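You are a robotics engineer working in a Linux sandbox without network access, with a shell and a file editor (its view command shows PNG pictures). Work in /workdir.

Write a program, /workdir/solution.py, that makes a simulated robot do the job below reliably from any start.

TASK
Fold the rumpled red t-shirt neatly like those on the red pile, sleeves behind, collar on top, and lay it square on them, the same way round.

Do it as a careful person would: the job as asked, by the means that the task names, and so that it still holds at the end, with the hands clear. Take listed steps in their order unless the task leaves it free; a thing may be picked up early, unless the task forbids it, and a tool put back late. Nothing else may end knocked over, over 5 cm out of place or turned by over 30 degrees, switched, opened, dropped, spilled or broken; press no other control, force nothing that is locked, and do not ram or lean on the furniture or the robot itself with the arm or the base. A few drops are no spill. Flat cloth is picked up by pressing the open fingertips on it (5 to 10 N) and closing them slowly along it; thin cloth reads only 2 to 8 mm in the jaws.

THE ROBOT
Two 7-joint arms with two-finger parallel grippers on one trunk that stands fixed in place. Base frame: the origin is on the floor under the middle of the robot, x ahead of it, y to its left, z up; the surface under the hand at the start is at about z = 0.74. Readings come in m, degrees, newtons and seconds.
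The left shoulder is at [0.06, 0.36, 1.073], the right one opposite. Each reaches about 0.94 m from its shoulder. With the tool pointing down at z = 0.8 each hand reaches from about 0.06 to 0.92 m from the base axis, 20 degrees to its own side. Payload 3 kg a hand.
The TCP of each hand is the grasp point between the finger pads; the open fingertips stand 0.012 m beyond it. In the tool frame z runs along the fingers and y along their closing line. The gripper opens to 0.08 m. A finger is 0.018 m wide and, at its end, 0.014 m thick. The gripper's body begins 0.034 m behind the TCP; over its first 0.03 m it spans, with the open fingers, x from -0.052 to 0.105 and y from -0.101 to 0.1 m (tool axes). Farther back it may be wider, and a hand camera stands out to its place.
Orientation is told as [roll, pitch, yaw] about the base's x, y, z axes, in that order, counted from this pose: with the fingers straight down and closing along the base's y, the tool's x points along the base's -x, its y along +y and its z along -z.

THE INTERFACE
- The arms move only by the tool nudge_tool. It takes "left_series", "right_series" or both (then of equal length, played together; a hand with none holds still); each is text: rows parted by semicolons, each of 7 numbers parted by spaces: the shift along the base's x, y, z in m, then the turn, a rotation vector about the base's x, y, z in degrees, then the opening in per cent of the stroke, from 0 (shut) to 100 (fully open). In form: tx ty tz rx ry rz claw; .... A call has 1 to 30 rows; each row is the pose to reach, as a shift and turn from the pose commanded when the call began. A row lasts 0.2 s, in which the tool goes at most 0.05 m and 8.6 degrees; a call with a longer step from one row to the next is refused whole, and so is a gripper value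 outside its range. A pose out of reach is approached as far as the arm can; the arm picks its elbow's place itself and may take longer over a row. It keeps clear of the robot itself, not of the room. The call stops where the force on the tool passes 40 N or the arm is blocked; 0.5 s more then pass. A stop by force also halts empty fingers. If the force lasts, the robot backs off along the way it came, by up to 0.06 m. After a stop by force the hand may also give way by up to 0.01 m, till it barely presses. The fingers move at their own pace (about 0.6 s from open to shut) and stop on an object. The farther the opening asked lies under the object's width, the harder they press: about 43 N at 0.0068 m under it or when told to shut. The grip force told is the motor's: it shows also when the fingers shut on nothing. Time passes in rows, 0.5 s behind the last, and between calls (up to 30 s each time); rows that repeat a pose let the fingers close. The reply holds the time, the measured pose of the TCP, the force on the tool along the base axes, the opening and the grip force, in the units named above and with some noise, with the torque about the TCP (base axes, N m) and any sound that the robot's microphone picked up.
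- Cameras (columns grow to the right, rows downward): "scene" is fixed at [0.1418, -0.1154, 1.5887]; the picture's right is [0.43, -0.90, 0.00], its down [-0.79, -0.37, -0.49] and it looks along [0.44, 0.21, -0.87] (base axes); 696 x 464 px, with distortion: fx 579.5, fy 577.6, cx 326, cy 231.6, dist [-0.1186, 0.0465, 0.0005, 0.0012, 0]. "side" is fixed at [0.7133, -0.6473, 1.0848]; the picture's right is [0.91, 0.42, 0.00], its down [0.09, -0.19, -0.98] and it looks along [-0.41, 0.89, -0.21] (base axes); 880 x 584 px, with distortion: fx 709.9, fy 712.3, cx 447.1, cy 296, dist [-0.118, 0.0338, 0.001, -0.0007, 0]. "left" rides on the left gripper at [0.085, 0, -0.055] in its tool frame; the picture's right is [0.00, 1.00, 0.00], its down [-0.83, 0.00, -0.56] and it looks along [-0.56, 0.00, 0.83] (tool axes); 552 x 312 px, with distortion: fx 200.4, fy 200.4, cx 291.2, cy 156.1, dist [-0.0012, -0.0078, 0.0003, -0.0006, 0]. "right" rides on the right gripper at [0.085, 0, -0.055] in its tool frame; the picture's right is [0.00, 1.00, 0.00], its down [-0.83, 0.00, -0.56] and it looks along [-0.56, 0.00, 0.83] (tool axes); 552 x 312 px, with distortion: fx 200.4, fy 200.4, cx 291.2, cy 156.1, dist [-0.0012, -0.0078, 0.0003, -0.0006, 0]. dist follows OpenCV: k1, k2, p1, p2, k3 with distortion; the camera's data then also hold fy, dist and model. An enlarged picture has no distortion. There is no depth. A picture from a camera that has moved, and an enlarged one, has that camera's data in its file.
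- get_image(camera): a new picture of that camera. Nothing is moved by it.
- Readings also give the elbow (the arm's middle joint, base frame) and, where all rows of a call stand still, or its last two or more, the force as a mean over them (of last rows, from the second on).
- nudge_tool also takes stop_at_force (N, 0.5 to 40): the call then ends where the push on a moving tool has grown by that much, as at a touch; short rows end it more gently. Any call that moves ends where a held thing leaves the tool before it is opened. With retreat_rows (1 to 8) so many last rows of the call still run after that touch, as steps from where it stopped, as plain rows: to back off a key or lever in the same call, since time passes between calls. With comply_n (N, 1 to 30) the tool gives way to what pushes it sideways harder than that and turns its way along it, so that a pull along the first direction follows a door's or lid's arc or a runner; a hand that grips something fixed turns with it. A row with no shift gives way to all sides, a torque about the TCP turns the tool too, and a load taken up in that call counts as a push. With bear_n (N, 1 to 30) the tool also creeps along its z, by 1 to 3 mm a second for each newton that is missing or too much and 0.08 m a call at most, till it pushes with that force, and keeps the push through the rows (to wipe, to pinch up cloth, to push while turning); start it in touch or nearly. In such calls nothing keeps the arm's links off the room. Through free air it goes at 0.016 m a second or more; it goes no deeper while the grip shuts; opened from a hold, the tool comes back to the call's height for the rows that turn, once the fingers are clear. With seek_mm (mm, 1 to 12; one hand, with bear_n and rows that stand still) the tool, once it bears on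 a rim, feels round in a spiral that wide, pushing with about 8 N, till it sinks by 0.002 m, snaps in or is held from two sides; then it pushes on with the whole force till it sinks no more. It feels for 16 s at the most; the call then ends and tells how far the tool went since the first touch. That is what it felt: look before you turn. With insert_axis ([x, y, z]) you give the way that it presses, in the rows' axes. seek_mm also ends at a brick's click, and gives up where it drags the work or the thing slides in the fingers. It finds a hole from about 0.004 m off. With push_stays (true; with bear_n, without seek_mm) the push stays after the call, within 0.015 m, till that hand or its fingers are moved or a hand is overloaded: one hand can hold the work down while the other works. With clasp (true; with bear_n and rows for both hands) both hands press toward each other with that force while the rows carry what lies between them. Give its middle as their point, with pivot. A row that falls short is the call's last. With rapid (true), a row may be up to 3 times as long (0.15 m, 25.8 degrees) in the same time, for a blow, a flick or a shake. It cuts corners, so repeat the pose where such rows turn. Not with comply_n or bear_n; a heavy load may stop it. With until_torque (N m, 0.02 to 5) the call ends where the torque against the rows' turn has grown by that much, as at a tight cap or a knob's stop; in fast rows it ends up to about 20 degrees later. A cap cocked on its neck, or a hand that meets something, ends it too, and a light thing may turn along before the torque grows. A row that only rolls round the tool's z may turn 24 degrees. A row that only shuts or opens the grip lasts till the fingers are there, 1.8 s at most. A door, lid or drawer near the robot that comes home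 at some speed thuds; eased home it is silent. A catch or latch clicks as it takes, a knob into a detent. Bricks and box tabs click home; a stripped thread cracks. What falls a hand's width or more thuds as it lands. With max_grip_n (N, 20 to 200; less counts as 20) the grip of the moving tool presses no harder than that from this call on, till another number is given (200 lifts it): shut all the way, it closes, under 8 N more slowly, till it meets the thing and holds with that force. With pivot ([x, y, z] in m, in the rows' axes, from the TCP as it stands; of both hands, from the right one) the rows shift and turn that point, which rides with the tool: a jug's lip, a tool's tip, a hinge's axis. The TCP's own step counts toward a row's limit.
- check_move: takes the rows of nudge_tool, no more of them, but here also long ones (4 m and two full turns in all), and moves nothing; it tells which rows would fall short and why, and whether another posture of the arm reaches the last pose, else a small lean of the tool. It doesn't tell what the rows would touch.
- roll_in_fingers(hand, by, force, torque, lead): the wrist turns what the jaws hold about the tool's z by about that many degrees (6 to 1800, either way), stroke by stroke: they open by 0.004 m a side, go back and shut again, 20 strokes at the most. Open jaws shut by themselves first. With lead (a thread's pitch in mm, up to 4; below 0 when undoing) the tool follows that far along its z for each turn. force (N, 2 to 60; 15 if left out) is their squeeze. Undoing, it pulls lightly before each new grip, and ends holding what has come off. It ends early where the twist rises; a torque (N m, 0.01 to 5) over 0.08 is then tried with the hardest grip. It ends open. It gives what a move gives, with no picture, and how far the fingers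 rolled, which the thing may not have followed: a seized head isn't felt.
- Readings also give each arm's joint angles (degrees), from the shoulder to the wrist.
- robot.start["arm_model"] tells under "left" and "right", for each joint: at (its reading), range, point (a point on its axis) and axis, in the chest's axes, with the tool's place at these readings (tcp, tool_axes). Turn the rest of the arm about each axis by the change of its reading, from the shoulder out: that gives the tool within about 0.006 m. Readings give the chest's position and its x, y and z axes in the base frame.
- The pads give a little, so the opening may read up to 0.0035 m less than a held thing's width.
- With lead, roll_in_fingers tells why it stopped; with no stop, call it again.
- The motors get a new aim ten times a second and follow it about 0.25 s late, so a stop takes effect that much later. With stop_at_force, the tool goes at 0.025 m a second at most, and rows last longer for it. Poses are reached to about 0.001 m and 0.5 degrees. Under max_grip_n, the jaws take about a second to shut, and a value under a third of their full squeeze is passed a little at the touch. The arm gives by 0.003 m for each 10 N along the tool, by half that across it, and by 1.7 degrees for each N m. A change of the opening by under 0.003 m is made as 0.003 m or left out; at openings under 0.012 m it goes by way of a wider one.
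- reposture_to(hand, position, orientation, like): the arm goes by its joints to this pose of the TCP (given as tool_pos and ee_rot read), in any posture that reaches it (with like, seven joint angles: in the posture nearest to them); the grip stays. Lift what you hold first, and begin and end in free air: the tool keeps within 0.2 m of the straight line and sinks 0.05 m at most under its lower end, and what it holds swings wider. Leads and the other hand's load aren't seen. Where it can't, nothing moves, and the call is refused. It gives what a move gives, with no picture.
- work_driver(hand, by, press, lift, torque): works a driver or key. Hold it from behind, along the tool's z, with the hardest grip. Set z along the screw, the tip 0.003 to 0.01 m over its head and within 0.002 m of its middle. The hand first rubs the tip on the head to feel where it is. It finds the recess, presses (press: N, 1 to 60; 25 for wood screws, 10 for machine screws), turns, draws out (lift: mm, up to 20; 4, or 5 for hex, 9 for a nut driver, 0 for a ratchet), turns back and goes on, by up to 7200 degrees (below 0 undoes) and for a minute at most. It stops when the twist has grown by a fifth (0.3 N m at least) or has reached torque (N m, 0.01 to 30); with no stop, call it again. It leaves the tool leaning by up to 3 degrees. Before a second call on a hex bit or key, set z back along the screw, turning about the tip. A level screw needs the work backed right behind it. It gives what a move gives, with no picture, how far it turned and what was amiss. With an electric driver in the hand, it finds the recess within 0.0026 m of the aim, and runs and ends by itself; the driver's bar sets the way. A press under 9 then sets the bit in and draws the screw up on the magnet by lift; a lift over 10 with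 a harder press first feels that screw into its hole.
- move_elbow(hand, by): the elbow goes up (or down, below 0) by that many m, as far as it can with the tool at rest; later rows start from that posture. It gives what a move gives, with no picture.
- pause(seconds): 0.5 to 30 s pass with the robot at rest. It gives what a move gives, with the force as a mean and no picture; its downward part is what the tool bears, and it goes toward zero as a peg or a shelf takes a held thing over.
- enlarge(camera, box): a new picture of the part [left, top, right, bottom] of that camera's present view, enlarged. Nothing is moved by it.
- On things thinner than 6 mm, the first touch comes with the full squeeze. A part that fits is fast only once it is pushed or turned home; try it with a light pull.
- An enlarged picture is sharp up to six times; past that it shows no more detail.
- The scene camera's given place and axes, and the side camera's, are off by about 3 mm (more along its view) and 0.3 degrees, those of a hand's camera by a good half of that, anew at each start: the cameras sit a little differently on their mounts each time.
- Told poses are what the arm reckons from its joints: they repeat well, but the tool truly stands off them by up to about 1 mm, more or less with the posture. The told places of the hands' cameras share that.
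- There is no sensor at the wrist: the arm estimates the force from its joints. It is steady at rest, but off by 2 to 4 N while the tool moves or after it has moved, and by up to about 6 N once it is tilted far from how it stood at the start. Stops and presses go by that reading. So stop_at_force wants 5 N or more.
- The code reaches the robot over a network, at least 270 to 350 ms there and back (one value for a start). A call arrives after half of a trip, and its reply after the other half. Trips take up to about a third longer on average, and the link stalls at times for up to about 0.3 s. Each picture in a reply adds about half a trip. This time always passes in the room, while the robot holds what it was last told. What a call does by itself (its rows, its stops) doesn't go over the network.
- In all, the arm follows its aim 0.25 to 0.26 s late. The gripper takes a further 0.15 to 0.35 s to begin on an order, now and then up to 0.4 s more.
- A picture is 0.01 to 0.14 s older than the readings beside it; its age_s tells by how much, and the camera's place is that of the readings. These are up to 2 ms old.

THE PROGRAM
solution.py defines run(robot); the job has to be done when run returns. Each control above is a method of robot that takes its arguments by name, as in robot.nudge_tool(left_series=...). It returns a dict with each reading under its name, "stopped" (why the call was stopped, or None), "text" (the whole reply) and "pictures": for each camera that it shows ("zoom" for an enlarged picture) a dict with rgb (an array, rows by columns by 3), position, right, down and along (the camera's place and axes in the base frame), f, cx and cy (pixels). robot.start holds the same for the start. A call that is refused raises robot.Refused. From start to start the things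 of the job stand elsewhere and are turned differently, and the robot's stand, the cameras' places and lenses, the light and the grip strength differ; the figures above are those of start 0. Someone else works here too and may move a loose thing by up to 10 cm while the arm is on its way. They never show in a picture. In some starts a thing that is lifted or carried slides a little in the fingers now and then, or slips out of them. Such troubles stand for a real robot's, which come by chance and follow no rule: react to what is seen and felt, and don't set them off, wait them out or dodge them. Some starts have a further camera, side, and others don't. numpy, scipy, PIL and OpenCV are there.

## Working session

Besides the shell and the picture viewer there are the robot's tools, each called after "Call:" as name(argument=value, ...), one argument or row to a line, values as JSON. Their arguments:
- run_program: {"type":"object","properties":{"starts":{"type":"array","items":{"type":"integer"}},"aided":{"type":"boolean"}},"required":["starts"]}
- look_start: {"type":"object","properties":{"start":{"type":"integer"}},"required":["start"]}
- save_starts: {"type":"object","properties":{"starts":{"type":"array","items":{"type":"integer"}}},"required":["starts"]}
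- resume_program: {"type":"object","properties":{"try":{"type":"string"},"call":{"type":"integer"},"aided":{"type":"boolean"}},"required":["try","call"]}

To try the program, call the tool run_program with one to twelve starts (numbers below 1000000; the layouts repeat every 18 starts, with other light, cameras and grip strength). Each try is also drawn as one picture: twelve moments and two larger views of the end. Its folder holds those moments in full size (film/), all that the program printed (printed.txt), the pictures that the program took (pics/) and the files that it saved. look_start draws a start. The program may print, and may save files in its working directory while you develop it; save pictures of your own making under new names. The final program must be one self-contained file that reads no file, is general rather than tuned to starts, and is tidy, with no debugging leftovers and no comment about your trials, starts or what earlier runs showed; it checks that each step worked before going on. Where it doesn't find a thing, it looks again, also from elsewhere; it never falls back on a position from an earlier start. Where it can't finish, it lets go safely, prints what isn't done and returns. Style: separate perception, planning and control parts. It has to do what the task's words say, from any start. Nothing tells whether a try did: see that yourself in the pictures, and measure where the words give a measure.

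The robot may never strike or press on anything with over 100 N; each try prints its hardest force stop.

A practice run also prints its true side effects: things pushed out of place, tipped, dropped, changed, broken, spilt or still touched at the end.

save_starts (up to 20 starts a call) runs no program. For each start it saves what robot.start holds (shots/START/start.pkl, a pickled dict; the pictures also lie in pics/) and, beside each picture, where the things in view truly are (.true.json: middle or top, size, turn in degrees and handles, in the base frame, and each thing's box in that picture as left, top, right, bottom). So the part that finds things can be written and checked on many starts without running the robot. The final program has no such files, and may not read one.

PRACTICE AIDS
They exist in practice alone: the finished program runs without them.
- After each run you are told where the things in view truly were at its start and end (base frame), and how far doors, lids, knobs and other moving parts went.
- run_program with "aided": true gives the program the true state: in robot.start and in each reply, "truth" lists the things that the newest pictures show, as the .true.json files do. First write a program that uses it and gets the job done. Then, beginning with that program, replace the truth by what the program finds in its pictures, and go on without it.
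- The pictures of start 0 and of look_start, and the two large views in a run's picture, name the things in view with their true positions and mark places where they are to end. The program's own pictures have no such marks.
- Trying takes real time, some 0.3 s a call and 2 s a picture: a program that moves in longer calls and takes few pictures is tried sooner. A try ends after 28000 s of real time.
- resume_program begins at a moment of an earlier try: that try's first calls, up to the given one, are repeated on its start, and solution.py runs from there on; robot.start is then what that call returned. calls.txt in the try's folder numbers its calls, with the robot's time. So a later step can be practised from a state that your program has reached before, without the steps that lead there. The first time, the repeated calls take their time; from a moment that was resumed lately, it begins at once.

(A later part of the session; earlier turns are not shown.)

View /workdir/view/a.png

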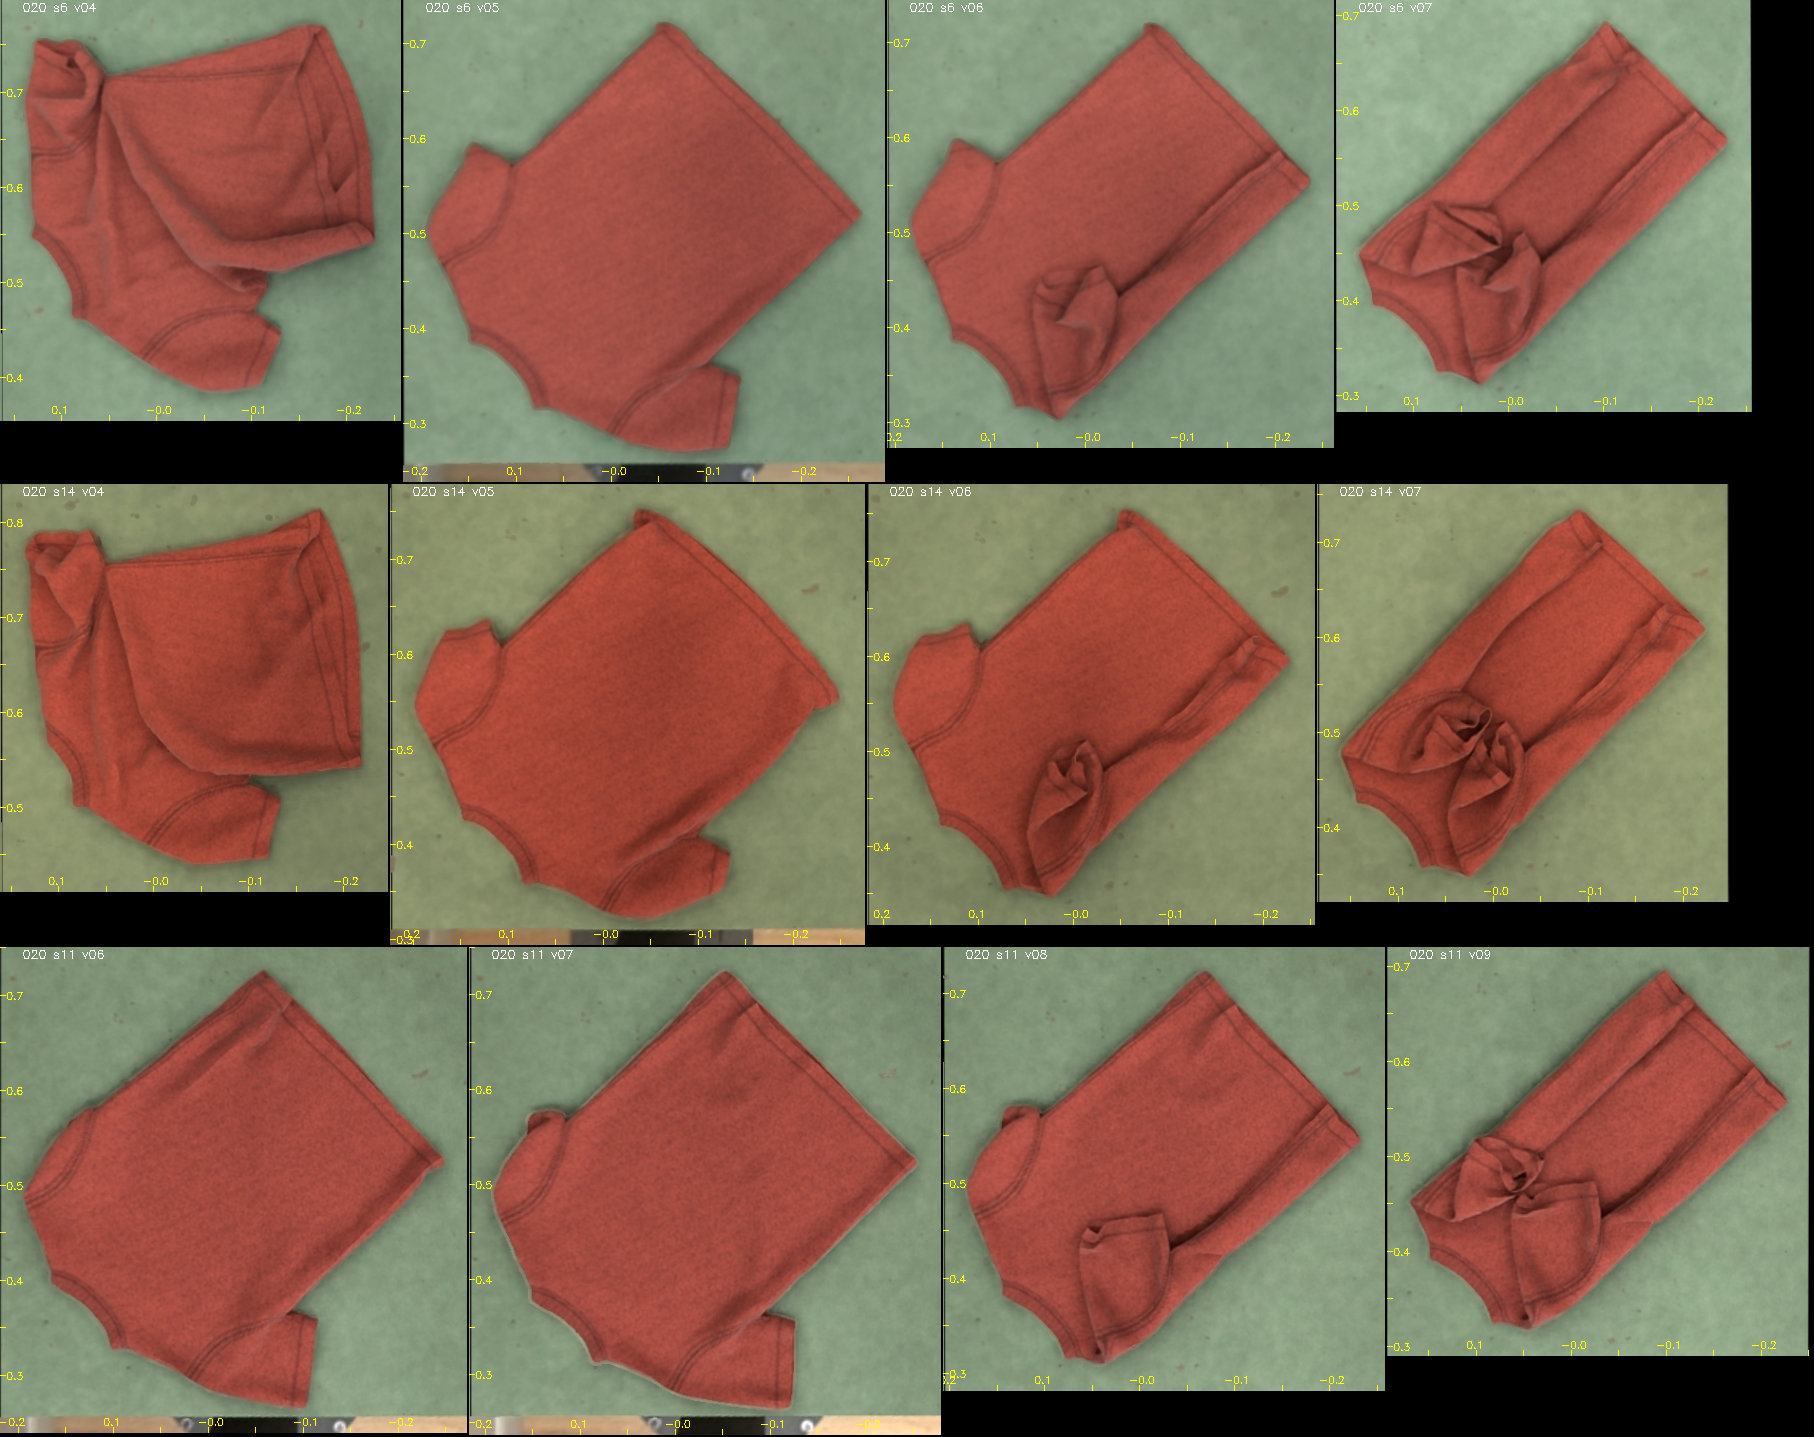

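```bash
cd /workdir && cat src/a_head.py src/b_see.py
```

```text
"""Fold a rumpled t-shirt and lay it on the pile of folded ones.

The shirt is hung up and laid out until it lies flat and face down. Its sides are then folded over its back, its
collar end over its hem, and the left hand carries the packet to the pile. A hand camera checks every step.

Lengths are in metres, angles in degrees, and places in the robot's base frame unless said otherwise.
"""
from collections import namedtuple

import cv2
import numpy as np
from scipy import ndimage
from scipy.spatial import cKDTree
from scipy.spatial.transform import Rotation

TABLE_Z = 0.74
HANDS = ("left", "right")
SIDE = {"left": 1, "right": -1}
OTHER = {"left": "right", "right": "left"}


# ---------------------------------------------------------------------------------------------------------------------
# Geometry
# ---------------------------------------------------------------------------------------------------------------------

def unit(angle):
    return np.array([np.cos(np.radians(angle)), np.sin(np.radians(angle))])


def heading(vector):
    return np.degrees(np.arctan2(vector[1], vector[0]))


def wrap(angle):
    return (angle + 180) % 360 - 180


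def distance(a, b):
    return float(np.linalg.norm(np.subtract(a, b)))


def at(point, z):
    return np.array([point[0], point[1], z])


def sample(corners, step=0.004):
    """Evenly spaced points along a polyline."""
    corners = np.asarray(corners, float)
    along = np.r_[0, np.cumsum(np.linalg.norm(np.diff(corners, axis=0), axis=1))]
    marks = np.linspace(0, along[-1], max(2, round(along[-1] / step) + 1))
    return np.column_stack([np.interp(marks, along, column) for column in corners.T])


class Frame(namedtuple("Frame", "origin angle")):
    """A frame on the table: its first axis points along the angle, its second to the left of that."""

    @property
    def axes(self):
        return np.array([unit(self.angle), unit(self.angle + 90)])

    def world(self, local):
        return self.origin + np.asarray(local, float) @ self.axes

    def local(self, world):
        return (np.asarray(world, float) - self.origin) @ self.axes.T


# ---------------------------------------------------------------------------------------------------------------------
# Perception
# ---------------------------------------------------------------------------------------------------------------------

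# The flat shirt in its own frame: the origin lies between the two ends of the neck, the first axis points from the hem
# to the collar. Edges run anticlockwise.
LENGTH = 0.383
HALF_WIDTH = 0.147
SHOULDER = np.array([-0.038, 0.124])
NECK_EDGE = [(-0.038, -0.124), (-0.013, -0.060), (0, -0.049), (-0.008, -0.028), (-0.011, 0),
             (-0.008, 0.028), (0, 0.049), (-0.013, 0.060), (-0.038, 0.124)]
HEM_EDGE = [(-LENGTH, HALF_WIDTH), (-LENGTH, -HALF_WIDTH)]
SIDE_EDGE = {1: [(-0.19, 0.144), (-LENGTH, HALF_WIDTH)], -1: [(-LENGTH, -HALF_WIDTH), (-0.19, -0.144)]}

Edge = namedtuple("Edge", "point outward")
Corner = namedtuple("Corner", "point along inward")
Packet = namedtuple("Packet", "frame length width overhang")
Site = namedtuple("Site", "near right left")


def project(picture, points):
    """Pixels at which a picture shows the given points."""
    offset = points - np.asarray(picture["position"])
    depth = np.maximum(offset @ np.asarray(picture["along"]), 1e-3)
    x, y = offset @ np.asarray(picture["right"]) / depth, offset @ np.asarray(picture["down"]) / depth
    if picture.get("dist") is not None:
        k1, k2, p1, p2, k3 = picture["dist"]
        r2 = np.minimum(x * x + y * y, 3.0)
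        gain = 1 + r2 * (k1 + r2 * (k2 + r2 * k3))
        x, y = x * gain + 2 * p1 * x * y + p2 * (r2 + 2 * x * x), y * gain + p1 * (r2 + 2 * y * y) + 2 * p2 * x * y
    return np.stack([picture["cx"] + picture["f"] * x, picture["cy"] + picture.get("fy", picture["f"]) * y], axis=-1)


class TopView:
    """A level plane seen from straight above, with masks of red cloth and bare table. Rows run along x, columns
    along y. Where a picture shows neither cloth nor table, the next one fills in."""

    def __init__(self, pictures, z, low, high, cell=0.001):
        self.low, self.cell = np.asarray(low, float), cell
        x, y = np.meshgrid(*(np.arange(a, b, cell) for a, b in zip(low, high)), indexing="ij")
        plane = np.stack([x, y, np.full_like(x, z)], axis=-1)
        self.rgb = np.zeros(x.shape + (3,), np.float32)
        self.red, self.table = np.zeros(x.shape, bool), np.zeros(x.shape, bool)
        for picture in pictures:
            pixels = project(picture, plane).astype(np.float32)
            rgb = cv2.remap(np.asarray(picture["rgb"], np.float32), pixels, None, cv2.INTER_LINEAR)
            fresh = ~self.red & ~self.table & (rgb.sum(axis=2) > 0)
            red, table = self.classify(cv2.GaussianBlur(rgb, (0, 0), 1.0))
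            self.rgb[fresh] = rgb[fresh]
            self.red |= red & fresh
            self.table |= table & fresh

    @staticmethod
    def classify(rgb):
        r, g, b = np.moveaxis(rgb, -1, 0)
        red = (r > 1.45 * g) & (g - b < 0.36 * (r - b)) & (r > 20)
        table = (g > 1.02 * r) & (g > 1.08 * b) & (g > 20)
        return red, table

    def world(self, cells):
        return self.low + np.asarray(cells, float) * self.cell

    def read(self, layer, points):
        cells = np.moveaxis((np.asarray(points) - self.low) / self.cell, -1, 0)
        return ndimage.map_coordinates(np.asarray(layer, np.float32), cells.reshape(2, -1), order=1).reshape(cells.shape[1:])

    def garments(self, least_area=0.012):
        labels, _ = ndimage.label(ndimage.binary_fill_holes(ndimage.binary_opening(self.red, iterations=2)))
        areas = np.bincount(labels.ravel()) * self.cell ** 2
        return [Garment(self, labels == k) for k in np.flatnonzero(areas > least_area) if k > 0]


class Garment:
    """One patch of red cloth in a top view. Its outline runs anticlockwise."""
    STEP = 0.002

    def __init__(self, view, mask):
        self.view, self.mask = view, mask
        self.area = mask.sum() * view.cell ** 2
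        self.centre = view.world(np.argwhere(mask).mean(axis=0))
        contours, _ = cv2.findContours(mask.astype(np.uint8), cv2.RETR_EXTERNAL, cv2.CHAIN_APPROX_NONE)
        ring = view.world(max(contours, key=len)[:, 0, ::-1])
        if cv2.contourArea(ring.astype(np.float32), oriented=True) < 0:
            ring = ring[::-1]
        ring = ndimage.gaussian_filter1d(ring, 1.5, axis=0, mode="wrap")
        self.outline = sample(np.vstack([ring, ring[:1]]), self.STEP)[:-1]
        tangents = self.shifted(0.006) - self.shifted(-0.006)
        self.normals = tangents[:, ::-1] * (1, -1) / np.maximum(np.linalg.norm(tangents, axis=1), 1e-6)[:, None]
        ahead, behind = self.shifted(0.016) - self.outline, self.outline - self.shifted(-0.016)
        self.turn = wrap(heading(ahead.T) - heading(behind.T))
        self.tree = cKDTree(self.outline)

    def shifted(self, way):
        return np.roll(self.outline, -round(way / self.STEP), axis=0)

    def stretch(self, index, start, end):
        """Indices of the outline from one way to another, counted from an index."""
        first, last = sorted((round(start / self.STEP), round(end / self.STEP)))
        return (index + np.arange(first, last + 1)) % len(self.outline)

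    def edge_near(self, point):
        index = self.tree.query(point)[1]
        return Edge(self.outline[index], heading(self.normals[self.stretch(index, -0.008, 0.008)].mean(axis=0)))

    def bare_share(self):
        """The share of the outline that has bare table beside it."""
        return float(self.view.read(self.view.table, self.outline + 0.012 * self.normals).mean())

    def print_points(self):
        """Where the pale print shows."""
        r, g, _ = np.moveaxis(cv2.GaussianBlur(self.view.rgb, (0, 0), 1.0), -1, 0)
        inner = ndimage.binary_erosion(self.mask, iterations=round(0.006 / self.view.cell))
        pale = inner & (g > 0.62 * r) & (g > 1.45 * np.median(g[inner])) & ~self.view.table
        return self.view.world(np.argwhere(pale))

    def print_area(self):
        return len(self.print_points()) * self.view.cell ** 2

    def corners(self, least_turn=45):
        """Indices of the outline's sharp, convex corners."""
        peaks = self.turn == ndimage.maximum_filter1d(self.turn, 15, mode="wrap")
        return np.flatnonzero(peaks & (self.turn > least_turn))

    def corner(self, index, sense):
        """A corner with the edge that leaves it anticlockwise (sense 1) or clockwise (sense -1)."""
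        along = heading(self.shifted(0.035 * sense)[index] - self.shifted(0.006 * sense)[index])
        return Corner(self.outline[index], along, along + 90 * sense)

    def stitching(self):
        """For each point of the outline, how clearly a dark line of stitches runs beside it."""
        depths = np.arange(0.004, 0.0225, 0.001)
        shade = self.view.read(self.view.rgb[..., 0], self.outline[:, None] - self.normals[:, None] * depths[:, None])
        shade = ndimage.gaussian_filter(np.log(shade + 5), (2.0, 0.7), mode=("wrap", "nearest"))
        return (np.minimum(shade[:, :-8], shade[:, 8:]) - shade[:, 4:-4]).max(axis=1)

    def fit(self, edges, frames, keep=6):
        """Lay model edges on the outline, from several first guesses. Gives the best frame and its mean error."""
        parts = [sample(edge) for edge in edges]
        points = np.vstack(parts)
        normals = np.vstack([np.gradient(part, axis=0)[:, ::-1] * (1, -1) for part in parts])
        normals /= np.linalg.norm(normals, axis=1)[:, None]

        def match(frame):
            placed = frame.world(points)
            gaps, index = self.tree.query(placed)
            facing = np.sum(self.normals[index] * (normals @ frame.axes), axis=1) > 0.4
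            return placed, index, np.where(facing, gaps, np.maximum(gaps, 0.012))

        def error(frame):
            return float(np.minimum(match(frame)[2], 0.015).mean())

        def refine(frame):
            for scale in np.repeat([0.02, 0.01, 0.005], 4):
                placed, index, gaps = match(frame)
                normal, arm = self.normals[index], placed - frame.origin
                slopes = np.column_stack([normal, arm[:, 0] * normal[:, 1] - arm[:, 1] * normal[:, 0]])
                weighted = slopes.T / (1 + (gaps / scale) ** 2) ** 2
                offsets = np.sum((self.outline[index] - placed) * normal, axis=1)
                step = np.linalg.solve(weighted @ slopes + np.diag([0.1, 0.1, 0.001]), weighted @ offsets)
                frame = Frame(frame.origin + step[:2], wrap(frame.angle + np.degrees(step[2])))
            return frame

        best = min((refine(frame) for frame in sorted(frames, key=error)[:keep]), key=error)
        return best, error(best)

    def neck_guesses(self):
        left, right = self.shifted(0.052)[::3], self.shifted(-0.052)[::3]
        return [Frame((a + b) / 2, heading(a - b) - 90) for a, b in zip(left, right)]


def find_neck(shirt):
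    """The shirt's frame as its neck and shoulders give it, or None if they don't show."""
    def centred(frame):
        along, across = frame.local(shirt.centre)
        return -0.21 < along < -0.10 and abs(across) < 0.06

    guesses = [frame for frame in shirt.neck_guesses() if centred(frame)]
    if shirt.area < 0.07 or not guesses:
        return None
    frame, error = shirt.fit([NECK_EDGE], guesses, keep=12)
    return frame if error < 0.0045 and centred(frame) else None


def find_flat(shirt):
    """The shirt's frame if it lies flat with both sleeves out, else None."""
    frame, error = shirt.fit([NECK_EDGE, HEM_EDGE, *SIDE_EDGE.values()], shirt.neck_guesses())
    across = frame.local(shirt.outline)[:, 1]
    return frame if error < 0.0045 and min(across.max(), -across.min()) > 0.175 else None


def find_cuff_and_hem(shirt):
    """A corner of a cuff and one of the hem, each with the way in which its stitched edge leaves it.

    Both are stitched stretches of the outline between two corners: a cuff is short and straight, the hem long."""
    corners, stitched, count = shirt.corners(), np.clip(shirt.stitching() / 0.05, 0, 1), len(shirt.outline)
    cuffs, hems = [], []
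    for first, last in zip(corners, np.roll(corners, -1)):
        way = (last - first) % count * shirt.STEP
        if way < 0.05:
            continue
        chord = distance(shirt.outline[first], shirt.outline[last])
        evidence = stitched[shirt.stretch(first, 0.01, way - 0.01)].mean()
        ends = [(first, 1), (last, -1)]
        if way > 0.12:
            hems.append((evidence * min(way, 0.25), ends))
        else:
            square = sum(min(shirt.turn[index], 80) for index, _ in ends) / 160
            cuffs.append((0.3 * evidence + square + 4 * chord / way - 15 * abs(chord - 0.088), ends))
    if not cuffs or not hems:
        return None
    cuff_ends, hem_ends = max(cuffs)[1], max(hems)[1]
    middle = np.mean([shirt.outline[index] for index, _ in cuff_ends], axis=0)
    cuff = max(cuff_ends, key=lambda end: distance(shirt.outline[end[0]], shirt.shifted(-0.04 * end[1])[end[0]]))
    hem = min(hem_ends, key=lambda end: distance(shirt.outline[end[0]], middle))
    return shirt.corner(*cuff), shirt.corner(*hem)


def measure_packet(garment):
    """A folded shirt that lies print up: its frame (from the middle of the fold towards the collar) and size."""
    ink = garment.print_points()
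    if len(ink) * garment.view.cell ** 2 < 0.0004:
        return None
    centre, _, angle = cv2.minAreaRect(garment.outline.astype(np.float32))
    angle = min(angle + np.arange(0, 360, 90), key=lambda a: unit(a) @ (ink.mean(axis=0) - centre))
    frame = Frame(np.array(centre), angle)
    for _ in range(3):
        local, facing = frame.local(garment.outline), wrap(heading(garment.normals.T) - frame.angle)
        left, right, fold = (np.abs(wrap(facing - side)) < 25 for side in (90, -90, 180))
        if min(left.sum(), right.sum(), fold.sum()) < 10:
            return None
        twist = np.median(np.r_[facing[left] - 90, facing[right] + 90, wrap(facing[fold] - 180)])
        high, low, back = np.median(local[left, 1]), np.median(local[right, 1]), np.median(local[fold, 0])
        frame = Frame(frame.world((back, (high + low) / 2)), wrap(frame.angle + twist))
    local = frame.local(garment.outline)
    return Packet(frame, local[:, 0].max(), high - low, np.abs(local[:, 1]).max() - (high - low) / 2)


def find_site(view, shirt, pile):
    """The clear part of the table round the shirt."""
    clear = view.table | ndimage.binary_dilation(shirt.mask, iterations=round(0.012 / view.cell))
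    x, y = (view.low[k] + view.cell * np.arange(clear.shape[k]) for k in (0, 1))
    rows = clear[:, np.abs(y - shirt.centre[1]) < 0.25].mean(axis=1) > 0.6
    near = x[np.argmax(rows)]
    band = ndimage.binary_closing(clear, iterations=2)[(x > near + 0.03) & (x < near + 0.45)]
    blocked = y[band.mean(axis=0) < 0.9]
    right = max(blocked[blocked < min(shirt.centre[1], 0) - 0.1], default=-0.4)
    return Site(near, right, pile.outline[:, 1].min())
```

```bash
cd /workdir && cat src/c_plan.py
```

```text
# ---------------------------------------------------------------------------------------------------------------------
# Planning
# ---------------------------------------------------------------------------------------------------------------------

# A pose is an array: the place of the TCP, the yaw, the fingers' lean as a level vector, and the opening in per cent.
PLACE, HEIGHT, YAW, LEAN, OPENING = slice(0, 3), 2, 3, slice(4, 6), 6

TOUCH = 0.018           # height of the TCP from which a pinch starts to press
BITE = 0.006            # a pinch closes this far inside the cloth's edge
TIP = 0.024             # the cloth that a pinch takes into the jaws
PINCH_OPENING = 42
CAMERA = np.array([-0.085, 0, 0.055])       # from the TCP of an upright hand with no yaw
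SIDE_BY_SIDE = {"left": -90, "right": 90}   # yaws at which the hands close along x, cameras apart
ROBOT_SHOULDER = {hand: np.array([0.06, 0.36 * SIDE[hand], 1.073]) for hand in HANDS}
LOW_REACH, HIGH_REACH, INNER_REACH = 0.85, 0.915, 0.36

# The shirt is folded with its collar near on the left, so that neither arm has to reach over the other hand.
FOLDING_ANGLE = 135

# A two-handed or one-handed move with cloth: where each hand pinches, its path, and the heading it leaves along.
Move = namedtuple("Move", "pinches paths onward")


def pose(point, z, yaw, opening=0, lean=(0, 0)):
    return np.array([point[0], point[1], z, yaw, lean[0], lean[1], opening], float)


def changed(start, shift=(0, 0), rise=0, opening=None):
    end = start + np.r_[shift, rise, 0, 0, 0, 0]
    if opening is not None:
        end[OPENING] = opening
    return end


def rotation(target):
    lean_x, lean_y = target[LEAN]
    return Rotation.from_rotvec([lean_y, -lean_x, 0], degrees=True) * Rotation.from_euler("z", target[YAW], degrees=True)


def bearing(hand, point):
    return heading(point[:2] - ROBOT_SHOULDER[hand][:2])


def reach_margin(hand, target):
    """How far the wrist stays from both ends of the arm's reach; negative beyond them."""
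    back = rotation(target).apply([0, 0, 1])
    flange = target[PLACE] + 0.207 * back - ROBOT_SHOULDER[hand]
    wrist = np.hypot(flange @ back, np.linalg.norm(np.cross(flange, back)) - 0.088)
    return min(0.702 - wrist, wrist - 0.245)


def clears_table(target):
    """Whether the gripper's body and camera stay above the table."""
    body = rotation(target).apply([(x, y, 0.034) for x in (-0.105, 0.052) for y in (-0.1, 0.1)])
    return target[HEIGHT] + body[:, 2].min() > TABLE_Z + 0.01


def posture(hand, target):
    """Joint angles with the elbow straight above the arm, where it keeps clear of the room."""
    direction = bearing(hand, target)
    return [-SIDE[hand] * direction, 15, 0, 120, 0, 45, SIDE[hand] * (target[YAW] - direction)]


def leaned(hand, target, toward, wish=0, least=-15, most=25):
    """The pose with its fingers leaning along a heading, as near to the wished angle as reach allows."""
    options = [pose(target, target[HEIGHT], target[YAW], target[OPENING], angle * unit(toward))
               for angle in sorted(np.arange(least, most + 1, 2.5), key=lambda a: abs(a - wish))]
    return max(options, key=lambda option: (clears_table(option), min(reach_margin(hand, option), 0)))


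def reachable(hand, target, most=30):
    return leaned(hand, target, bearing(hand, target), most=most)


def closing_yaw(hand, point, line, near):
    """The yaw within the wrist's range at which the fingers close along a line, nearest to a given yaw."""
    yaws = wrap(line - 90) + np.arange(-360, 361, 180)
    wrist = SIDE[hand] * (yaws - bearing(hand, point))
    return min(yaws[(wrist > -198) & (wrist < 105)], key=lambda yaw: abs(yaw - near))


def pinch_pose(hand, point, line, near_yaw, wish=0, z=TABLE_Z):
    """A pinch that closes along a line. The hand leans only about that line, so that both fingertips touch: a
    positive lean lowers its camera. At the end of its reach it also turns the line."""
    options = []
    for turn in (0, 15, -15, 30, -30, 45, -45):
        yaw = closing_yaw(hand, point, line + turn, near_yaw)
        options.append(leaned(hand, pose(point, z + TOUCH, yaw, PINCH_OPENING), yaw, wish, least=-25, most=15))
    return max(options, key=lambda option: min(reach_margin(hand, option), 0))


def pair_pinches(points, lines, z=TABLE_Z):
    """Pinches for both hands that will be side by side once their line is turned along y. Hands that are close
    together lean apart, and one that has the other arm reaching past it leans back."""
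    turn = wrap(90 - heading(points["left"] - points["right"]))
    apart = 10 if distance(*points.values()) < 0.2 else 0
    return {hand: pinch_pose(hand, points[hand], lines[hand], SIDE_BY_SIDE[hand] - turn,
                             15 if -SIDE[hand] * turn > 40 else apart, z) for hand in HANDS}


def viewpoint(hand, point, height):
    """A pose from which the hand's camera looks down on a point, past the open fingers."""
    target = pose((0, 0), 0, SIDE_BY_SIDE[hand], 100, (0, 15 * SIDE[hand]))
    target[PLACE] = at(point + (0, 0.06 * SIDE[hand]), TABLE_Z + height) - rotation(target).apply(CAMERA)
    target[0] = max(target[0], 0.36)
    while reach_margin(hand, target) < 0 and target[0] > 0.36:
        target[0] -= 0.01
    return target


def parking(hand):
    return pose((0.42, 0.32 * SIDE[hand]), 1.16, SIDE_BY_SIDE[hand], 100)


def best_frame(site, angles, footprint, reaches):
    """Where a footprint lies clear on the table with some of its points (hand, point, limit) in reach. The first of
    the angles is preferred."""
    origins = np.stack(np.meshgrid(np.arange(0.2, 0.9, 0.005), np.arange(-0.4, 0.4, 0.005)), axis=-1).reshape(-1, 2)
    options = []
    for angle in angles:
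        turned = Frame(0, angle)
        low, high = origins + turned.world(footprint).min(axis=0), origins + turned.world(footprint).max(axis=0)
        clearance = np.minimum(low[:, 1] - site.right, site.left - high[:, 1])
        cost = (np.maximum(site.near + 0.015 - low[:, 0], 0) + 2 * np.maximum(0.03 - clearance, 0)
                + 0.1 * np.maximum(0.07 - clearance, 0) + 0.0003 * abs(angle - angles[0]))
        for hand, point, limit in reaches:
            way = np.linalg.norm(origins + turned.world(point) - ROBOT_SHOULDER[hand][:2], axis=1)
            cost += 3 * np.maximum(way - limit, 0) + 3 * np.maximum(INNER_REACH - way, 0) + 0.02 * way ** 4
        cost += np.maximum(0.28 - low[:, 0], 0)
        options.append((cost.min(), Frame(origins[cost.argmin()], angle)))
    return min(options, key=lambda option: option[0])[1]


def lay_profile(drop):
    """Way gone and height over the surface for a hand that lays down what hangs from it."""
    return [(0, drop + 0.045), (0, drop + 0.005), (0.035, drop - 0.055), (drop - 0.068, 0.06), (drop + 0.01, 0.022)]


def lay_pose(hand, point, height, turn):
    return reachable(hand, pose(point, TABLE_Z + height, SIDE_BY_SIDE[hand] + turn), most=30 if height < 0.1 else 65)


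def plan_side_hang(cuff, hem, site):
    """Hangs the shirt by a cuff and a hem corner and lays it out away from the robot."""
    cuff_hand = "left" if cuff.point[1] > hem.point[1] else "right"
    hem_hand, side = OTHER[cuff_hand], SIDE[cuff_hand]
    pinches = pair_pinches({cuff_hand: cuff.point + 0.011 * unit(cuff.along) + BITE * unit(cuff.inward),
                            hem_hand: hem.point + 0.008 * unit(hem.along) + 0.009 * unit(hem.inward)},
                           {cuff_hand: cuff.inward, hem_hand: hem.along})
    profile = lay_profile(0.425)
    travel = profile[-1][0]
    footprint = np.array([(-0.035, 0), (0.11, 0), (0.28, 0.07), (0.47, 0.01), (0.38, -0.30), (0.11, -0.24)]) * (1, side)
    frame = best_frame(site, side * np.array([20, 10, 0]), footprint,
                       [(cuff_hand, (0, 0), HIGH_REACH), (cuff_hand, footprint[3], LOW_REACH - 0.02),
                        (hem_hand, footprint[4], LOW_REACH - 0.02), (hem_hand, footprint[1], LOW_REACH)])
    paths = {cuff_hand: [lay_pose(cuff_hand, frame.world((way, 0)), height, frame.angle) for way, height in profile],
             hem_hand: [lay_pose(hem_hand, frame.world((way - 0.09 * way / travel, -0.288 * side)),
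                                 height - 0.05 * (1 - way / travel), frame.angle) for way, height in profile]}
    return Move(pinches, paths, frame.angle)


def plan_shoulder_hang(shirt, frame, face_down, site):
    """Hangs the shirt by its shoulders and lays it face down, where it is to be folded if its hands' sides allow."""
    toward_robot = abs(wrap(frame.angle - (180 if face_down else 0))) < 110
    left_side = -1 if toward_robot == face_down else 1
    edges = {hand: shirt.edge_near(frame.world(SHOULDER * (1, left_side * SIDE[hand]))) for hand in HANDS}
    points = {hand: edge.point - BITE * unit(edge.outward) for hand, edge in edges.items()}
    pinches = pair_pinches(points, {hand: edge.outward for hand, edge in edges.items()})
    across = distance(*points.values()) / 2 + 0.004
    footprint = [(along, side * out) for side in (1, -1) for along, out in
                 [(0, 0.05), SHOULDER, (-0.11, 0.21), (-LENGTH, HALF_WIDTH)]]
    goal = best_frame(site, [FOLDING_ANGLE], footprint,
                      [("left", (-LENGTH, -across), HIGH_REACH), ("right", (-LENGTH + 0.05, -HALF_WIDTH), LOW_REACH),
                       ("left", (-0.12, 0.2), LOW_REACH), ("right", (0, across), LOW_REACH)])
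    profile = lay_profile(0.345)
    first, sense = (-LENGTH - 0.022, 1) if toward_robot else (0.01, -1)
    paths = {hand: [lay_pose(hand, goal.world((first + sense * way, -SIDE[hand] * across)), height, goal.angle - 180)
                    for way, height in profile] for hand in HANDS}
    return Move(pinches, paths, goal.angle + 180 * (not toward_robot))


def arc(hand, start, point, height, rise):
    """Poses that carry a pinched edge over a fold to a point."""
    poses = []
    for angle in np.linspace(0, np.pi, 9)[1:]:
        step = (1 - np.cos(angle)) / 2 * (at(point, TABLE_Z + height) - start[PLACE])
        target = changed(start, step[:2], step[2] + rise * np.sin(angle), 0)
        poses.append(target if reach_margin(hand, target) >= 0 else reachable(hand, target))
    return poses


P = dict(half_width=0.098, corner_in=0.009, side_rise=0.72, side_z=0.026, side_extra=0.0, side_brush=0.01, side_open=25, half_rise=0.75, half_z=0.026,
         half_brush=0.01, half_open=15)


def plan_side_fold(shirt, frame, side, half_width):
    """Folds one side over the back, by its sleeve and its hem corner."""
    local = frame.local(shirt.outline) * (1, side)
    sleeve = local[(local[:, 0] > -0.17) & (local[:, 0] < -0.105)]
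    corner = frame.world((-LENGTH, side * HALF_WIDTH))
    up = np.clip(0.014 + 1.5 * (distance(corner, ROBOT_SHOULDER["right"][:2]) - LOW_REACH), 0.014, 0.07)
    hem = frame.local(shirt.edge_near(frame.world((-LENGTH + up, side * (HALF_WIDTH + 0.01)))).point) * (1, side)
    pinches, paths = {}, {}
    for hand, (along, across), near_yaw, wish in (("left", sleeve[sleeve[:, 1].argmax()], frame.angle - 180, 15),
                                                  ("right", hem, frame.angle, 0)):
        flap = across - half_width
        pinches[hand] = pinch_pose(hand, frame.world((along, side * (across - BITE))), frame.angle + 90, near_yaw, wish)
        goal = frame.world((along, side * (half_width - flap + TIP - P['side_extra'])))
        paths[hand] = arc(hand, pinches[hand], goal, P['side_z'], P['side_rise'] * (flap - 0.012))
    return Move(pinches, paths, frame.angle - 90 * side)


def plan_half_fold(strip, frame, length):
    """Folds the collar end over the hem, by the shoulders. A strip whose hem is out of reach is drawn nearer first."""
    local = frame.local(strip.outline)
    top = local[(local[:, 0] > -0.08) & (local[:, 0] < -0.035), 1]
    draw = max(0, distance(frame.world((-0.34, -0.07)), ROBOT_SHOULDER["left"][:2]) - 0.78)
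    points = {}
    for hand in HANDS:
        side = -SIDE[hand]
        corner = frame.world((-0.02, side * max(np.max(side * top) - P['corner_in'], 0.07)))
        points[hand] = strip.edge_near(corner).point - BITE * unit(frame.angle)
    pinches, paths = pair_pinches(points, dict.fromkeys(HANDS, frame.angle)), {}
    for hand, point in points.items():
        along, across = frame.local(point)
        drawn = changed(pinches[hand], draw * unit(frame.angle), 0.004, 0)
        goal = frame.world((draw - 2 * length - along - BITE + TIP, across))
        paths[hand] = [drawn] + arc(hand, drawn, goal, P['half_z'], P['half_rise'] * (length - 0.03))
    return Move(pinches, paths, frame.angle + 180)


def within_reach(hand, target, most, wish=0):
    """The pose, leaned and if need be drawn towards the hand's shoulder until the arm reaches it."""
    outward = unit(bearing(hand, target))
    for back in np.arange(0, 0.25, 0.005):
        option = leaned(hand, changed(target, -back * outward), heading(outward), wish, -25, most)
        if reach_margin(hand, option) >= 0:
            break
    return option


def plan_transfer(packet, pile, pile_z):
    """Hangs the packet by the corners of its fold and lays it on the pile, collar end first."""
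    across = packet.width / 2 - 0.012
    points = {hand: packet.frame.world((BITE, SIDE[hand] * across)) for hand in HANDS}
    pinches = pair_pinches(points, dict.fromkeys(HANDS, packet.frame.angle), TABLE_Z + 0.008)
    profile = lay_profile(packet.length - 0.02)
    last = (pile.length - packet.length) / 2 + 0.016
    paths = {hand: [changed(pinches[hand], way * unit(packet.frame.angle), rise, 0)
                    for way, rise in ((0.01, 0.04), (0.05, 0.13), (0.09, 0.25))] for hand in HANDS}
    for way, height in profile:
        places = {hand: pile.frame.world((last + profile[-1][0] - way, SIDE[hand] * across)) for hand in HANDS}
        right = within_reach("right", pose(places["right"], pile_z + height + 0.01, 90 + pile.frame.angle), 65, 35)
        left = right[:2] + 2 * across * unit(heading(places["left"] - right[:2]))
        paths["right"].append(right)
        paths["left"].append(within_reach("left", pose(left, right[HEIGHT], heading(left - right[:2]) - 180), 30))
    return Move(pinches, paths, pile.frame.angle + 180)
```

```bash
cd /workdir && cat src/d_ctl.py src/e_job.py
```

```text
# ---------------------------------------------------------------------------------------------------------------------
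# Control
# ---------------------------------------------------------------------------------------------------------------------

class Trouble(Exception):
    """A step didn't work; the job lets go, looks and goes on from what it sees."""


class Arms:
    """Moves the hands through absolute poses and takes pictures."""
    ROW_WAY, ROW_TURN, CALL_ROWS = 0.047, 8.3, 30

    def __init__(self, robot):
        self.robot, self.readings = robot, robot.start
        self.yaw = {hand: -60 * SIDE[hand] for hand in HANDS}
        self.opening = {hand: min(100, self.gap(hand) / 0.0008) * (self.gap(hand) > 0.009) for hand in HANDS}

    def gap(self, hand):
        return self.readings[hand + "_finger_gap"]

    def holds(self, hand):
        return self.opening[hand] == 0 and self.gap(hand) > 0.0007

    def pose(self, hand):
        turned = Rotation.from_euler("xyz", self.readings[hand + "_ee_rot"], degrees=True)
        fingers = turned.apply([0, 0, -1])
        lean = np.degrees(np.arccos(np.clip(-fingers[2], -1, 1))) * unit(heading(fingers))
        now = pose(self.readings[hand + "_tool_pos"], self.readings[hand + "_tool_pos"][2], 0, self.opening[hand], lean)
        yaw = heading((rotation(now).inv() * turned).apply([1, 0, 0]))
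        now[YAW] = self.yaw[hand] + wrap(yaw - self.yaw[hand])
        return now

    @staticmethod
    def series(start, rows):
        back = rotation(start).inv()
        return ";".join("%.4f %.4f %.4f %.2f %.2f %.2f %.1f" % (
            *(row - start)[PLACE], *(rotation(row) * back).as_rotvec(degrees=True), row[OPENING]) for row in rows)

    def play(self, rows, **options):
        """Runs rows of poses; raises Trouble where they are stopped or fall short."""
        for first in range(0, len(next(iter(rows.values()))), self.CALL_ROWS):
            part = {hand: poses[first:first + self.CALL_ROWS] for hand, poses in rows.items()}
            texts = {hand + "_series": self.series(rows[hand][first - 1] if first else self.pose(hand), poses)
                     for hand, poses in part.items()}
            try:
                self.readings = self.robot.nudge_tool(**texts, **options)
            except self.robot.Refused as refusal:
                raise Trouble(f"a move was refused: {refusal}") from refusal
            for hand, poses in part.items():
                self.yaw[hand], self.opening[hand] = poses[-1][YAW], poses[-1][OPENING]
            if self.readings["stopped"]:
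                raise Trouble(f"a move was stopped: {self.readings['stopped']}")
            if "out of reach" in self.readings["text"]:
                raise Trouble("a move fell short")

    def move(self, paths, way=ROW_WAY, settle=0, **options):
        """Takes the hands together through equally many poses, by straight lines."""
        rows = {hand: [self.pose(hand)] for hand in paths}
        for targets in zip(*paths.values()):
            steps = [target - rows[hand][-1] for hand, target in zip(paths, targets)]
            count = int(max(max(np.linalg.norm(step[PLACE]) / way,
                                (abs(step[YAW]) + np.linalg.norm(step[LEAN])) / self.ROW_TURN) for step in steps)) + 1
            for hand, target in zip(paths, targets):
                rows[hand].extend(np.linspace(rows[hand][-1], target, count + 1)[1:])
        self.play({hand: poses[1:] + poses[-1:] * settle for hand, poses in rows.items()}, **options)

    def go(self, hand, target):
        """Takes a hand through free air to a pose, with its elbow up."""
        if np.abs(self.pose(hand) - target)[:OPENING] @ [1, 1, 1, 0.001, 0.001, 0.001] > 0.008:
            try:
                self.readings = self.robot.reposture_to(
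                    hand=hand, position=target[PLACE].tolist(), like=[float(q) for q in posture(hand, target)],
                    orientation=rotation(target).as_euler("xyz", degrees=True).tolist())
            except self.robot.Refused as refusal:
                raise Trouble(f"the {hand} arm finds no way: {refusal}") from refusal
            self.yaw[hand] = target[YAW]
            if self.readings["stopped"]:
                raise Trouble(f"a move was stopped: {self.readings['stopped']}")

    def open(self, hands, opening):
        rows = {hand: [changed(self.pose(hand), opening=opening)] for hand in hands if self.opening[hand] != opening}
        if rows:
            self.play(rows)

    def pinch(self, poses):
        """Presses the open fingertips on the cloth and closes them."""
        self.open(poses, PINCH_OPENING)
        self.move({hand: [target] for hand, target in poses.items()}, way=0.035)
        self.play({hand: [self.pose(hand)] * 2 + [changed(self.pose(hand), opening=0)] for hand in poses}, bear_n=7)
        self.check_hold(poses)

    def check_hold(self, hands):
        for hand in hands:
            if not self.holds(hand):
                raise Trouble(f"the {hand} hand holds no cloth")

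    def carry(self, paths, **options):
        self.move(paths, **options)
        self.check_hold(paths)

    def release(self, hands, onward, brush, opening):
        """Opens the fingers, strokes the freed edge flat along a heading, and lifts the hands off."""
        paths = {}
        for hand in hands:
            opened = changed(self.pose(hand), opening=opening)
            paths[hand] = [opened] + [target if reach_margin(hand, target) >= 0 else reachable(hand, target)
                                      for target in (changed(opened, brush * unit(onward), rise) for rise in (0, 0.09))]
        self.move(paths, way=0.02)

    def picture(self, camera):
        return self.robot.get_image(camera=camera)["pictures"][camera]

    def close_up(self, camera, picture, points):
        """An enlarged picture of the part of a camera's view that holds the points."""
        pixels, size = project(picture, points), np.array(picture["rgb"].shape[1::-1])
        low, high = np.clip(pixels.min(axis=0), 0, size - 20), np.clip(pixels.max(axis=0), 20, size)
        return self.robot.enlarge(camera=camera, box=[int(k) for k in (*low, *high)])["pictures"]["zoom"]


# ---------------------------------------------------------------------------------------------------------------------
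# The job
# ---------------------------------------------------------------------------------------------------------------------

PILE_Z = TABLE_Z + 0.04


class Job:
    def __init__(self, robot):
        self.arms = Arms(robot)
        self.shirt_at, self.pile_at = np.array([0.55, -0.03]), None
        self.site = self.pile = None

    # Looking

    def aim(self, hand, point, height):
        self.arms.go(OTHER[hand], parking(OTHER[hand]))
        self.arms.go(hand, viewpoint(hand, point, height))
        self.arms.open([hand], 100)

    def detail(self, hand, picture, garment, z):
        """The garment again, from an enlarged picture."""
        low, high = garment.outline.min(axis=0) - 0.03, garment.outline.max(axis=0) + 0.03
        box = np.array([(x, y, z) for x in (low[0], high[0]) for y in (low[1], high[1])])
        view = TopView([self.arms.close_up(hand, picture, box), picture], z, low, high)
        return max(view.garments(), key=lambda g: g.area, default=None)

    def look(self, z=TABLE_Z + 0.005):
        for _ in range(4):
            aimed = self.shirt_at
            self.aim("right", aimed, 0.53)
            pictures = [self.arms.picture("right"), self.arms.picture("left")]
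            view = TopView(pictures, z, (0.15, -0.7), (1.1, 0.7), 0.0025)
            garments = view.garments()
            if len(garments) < 2:
                continue
            if self.pile_at is None:
                pile = max(garments, key=lambda g: g.print_area())
            else:
                pile = min(garments, key=lambda g: distance(g.centre, self.pile_at))
            shirt = max((g for g in garments if g is not pile), key=lambda g: g.area)
            self.shirt_at, self.pile_at = shirt.centre, pile.centre
            if self.site is None:
                self.arms.go("right", parking("right"))
                wide = TopView([self.arms.picture("right"), *pictures], z, (0.15, -0.7), (1.1, 0.7), 0.0025)
                self.site = find_site(wide, shirt, pile)
                continue
            self.site = self.site._replace(left=pile.outline[:, 1].min())
            if distance(shirt.centre, aimed) < 0.09:
                return self.detail("right", pictures[0], shirt, z)
        raise Trouble("the shirt isn't found")

    def look_at_pile(self, z=PILE_Z - 0.005):
        self.aim("left", self.pile_at - (0, 0.05), 0.45)
        picture = self.arms.picture("left")
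        view = TopView([picture], z, self.pile_at - 0.28, self.pile_at + 0.28, 0.002)
        pile = min(view.garments(), key=lambda g: distance(g.centre, self.pile_at))
        self.pile_at = pile.centre
        return measure_packet(self.detail("left", picture, pile, z))

    # Steps

    def take(self, pinches):
        for hand in sorted(pinches, reverse=True):
            self.arms.go(hand, changed(pinches[hand], rise=0.09))
        self.arms.pinch(pinches)

    def hang_and_lay(self, move):
        arms, paths = self.arms, move.paths
        self.take(move.pinches)
        inward = (paths["right"][0] - paths["left"][0])[:2] * 0.055
        arms.carry({hand: [changed(arms.pose(hand), rise=0.11), changed(paths[hand][0], SIDE[hand] * inward)]
                    for hand in HANDS})
        arms.carry({hand: paths[hand][:1] for hand in HANDS}, way=0.008, settle=3)
        arms.carry({hand: paths[hand][1:] for hand in HANDS}, way=0.03)
        self.shirt_at = np.mean([path[k][:2] for path in paths.values() for k in (0, -1)], axis=0)
        arms.release(HANDS, move.onward, 0.03, 15)

    def fold(self, move, brush, opening):
        self.take(move.pinches)
        self.arms.carry(move.paths, way=0.03)
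        self.arms.release(HANDS, move.onward, brush, opening)

    def flatten(self):
        for _ in range(5):
            shirt = self.look()
            face_down = shirt.print_area() < 0.0002
            frame = find_flat(shirt)
            if frame and face_down and abs(wrap(frame.angle - FOLDING_ANGLE)) < 15:
                return shirt, frame
            frame = find_neck(shirt)
            if frame:
                self.hang_and_lay(plan_shoulder_hang(shirt, frame, face_down, self.site))
            else:
                self.hang_and_lay(plan_side_hang(*find_cuff_and_hem(shirt), self.site))
        raise Trouble("the shirt doesn't lie flat")

    def run(self):
        self.look()
        self.pile = self.look_at_pile()
        shirt, frame = self.flatten()
        self.fold(plan_side_fold(shirt, frame, 1, P['half_width']), P['side_brush'], P['side_open'])
        shirt = self.look()
        frame, _ = shirt.fit([NECK_EDGE[:-2], [(-LENGTH, 0.05), (-LENGTH, -HALF_WIDTH)], SIDE_EDGE[-1]], [frame])
        self.fold(plan_side_fold(shirt, frame, -1, P['half_width']), P['side_brush'], P['side_open'])
        shirt = self.look()
        frame, _ = shirt.fit([NECK_EDGE[1:-1], [(-LENGTH, 0.07), (-LENGTH, -0.07)]], [frame])
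        self.fold(plan_half_fold(shirt, frame, 0.19), P['half_brush'], P['half_open'])
        self.shirt_at = frame.world((-0.75 * LENGTH, 0))
        self.packet = measure_packet(self.look(TABLE_Z + 0.012))


def run(robot):
    Job(robot).run()
```

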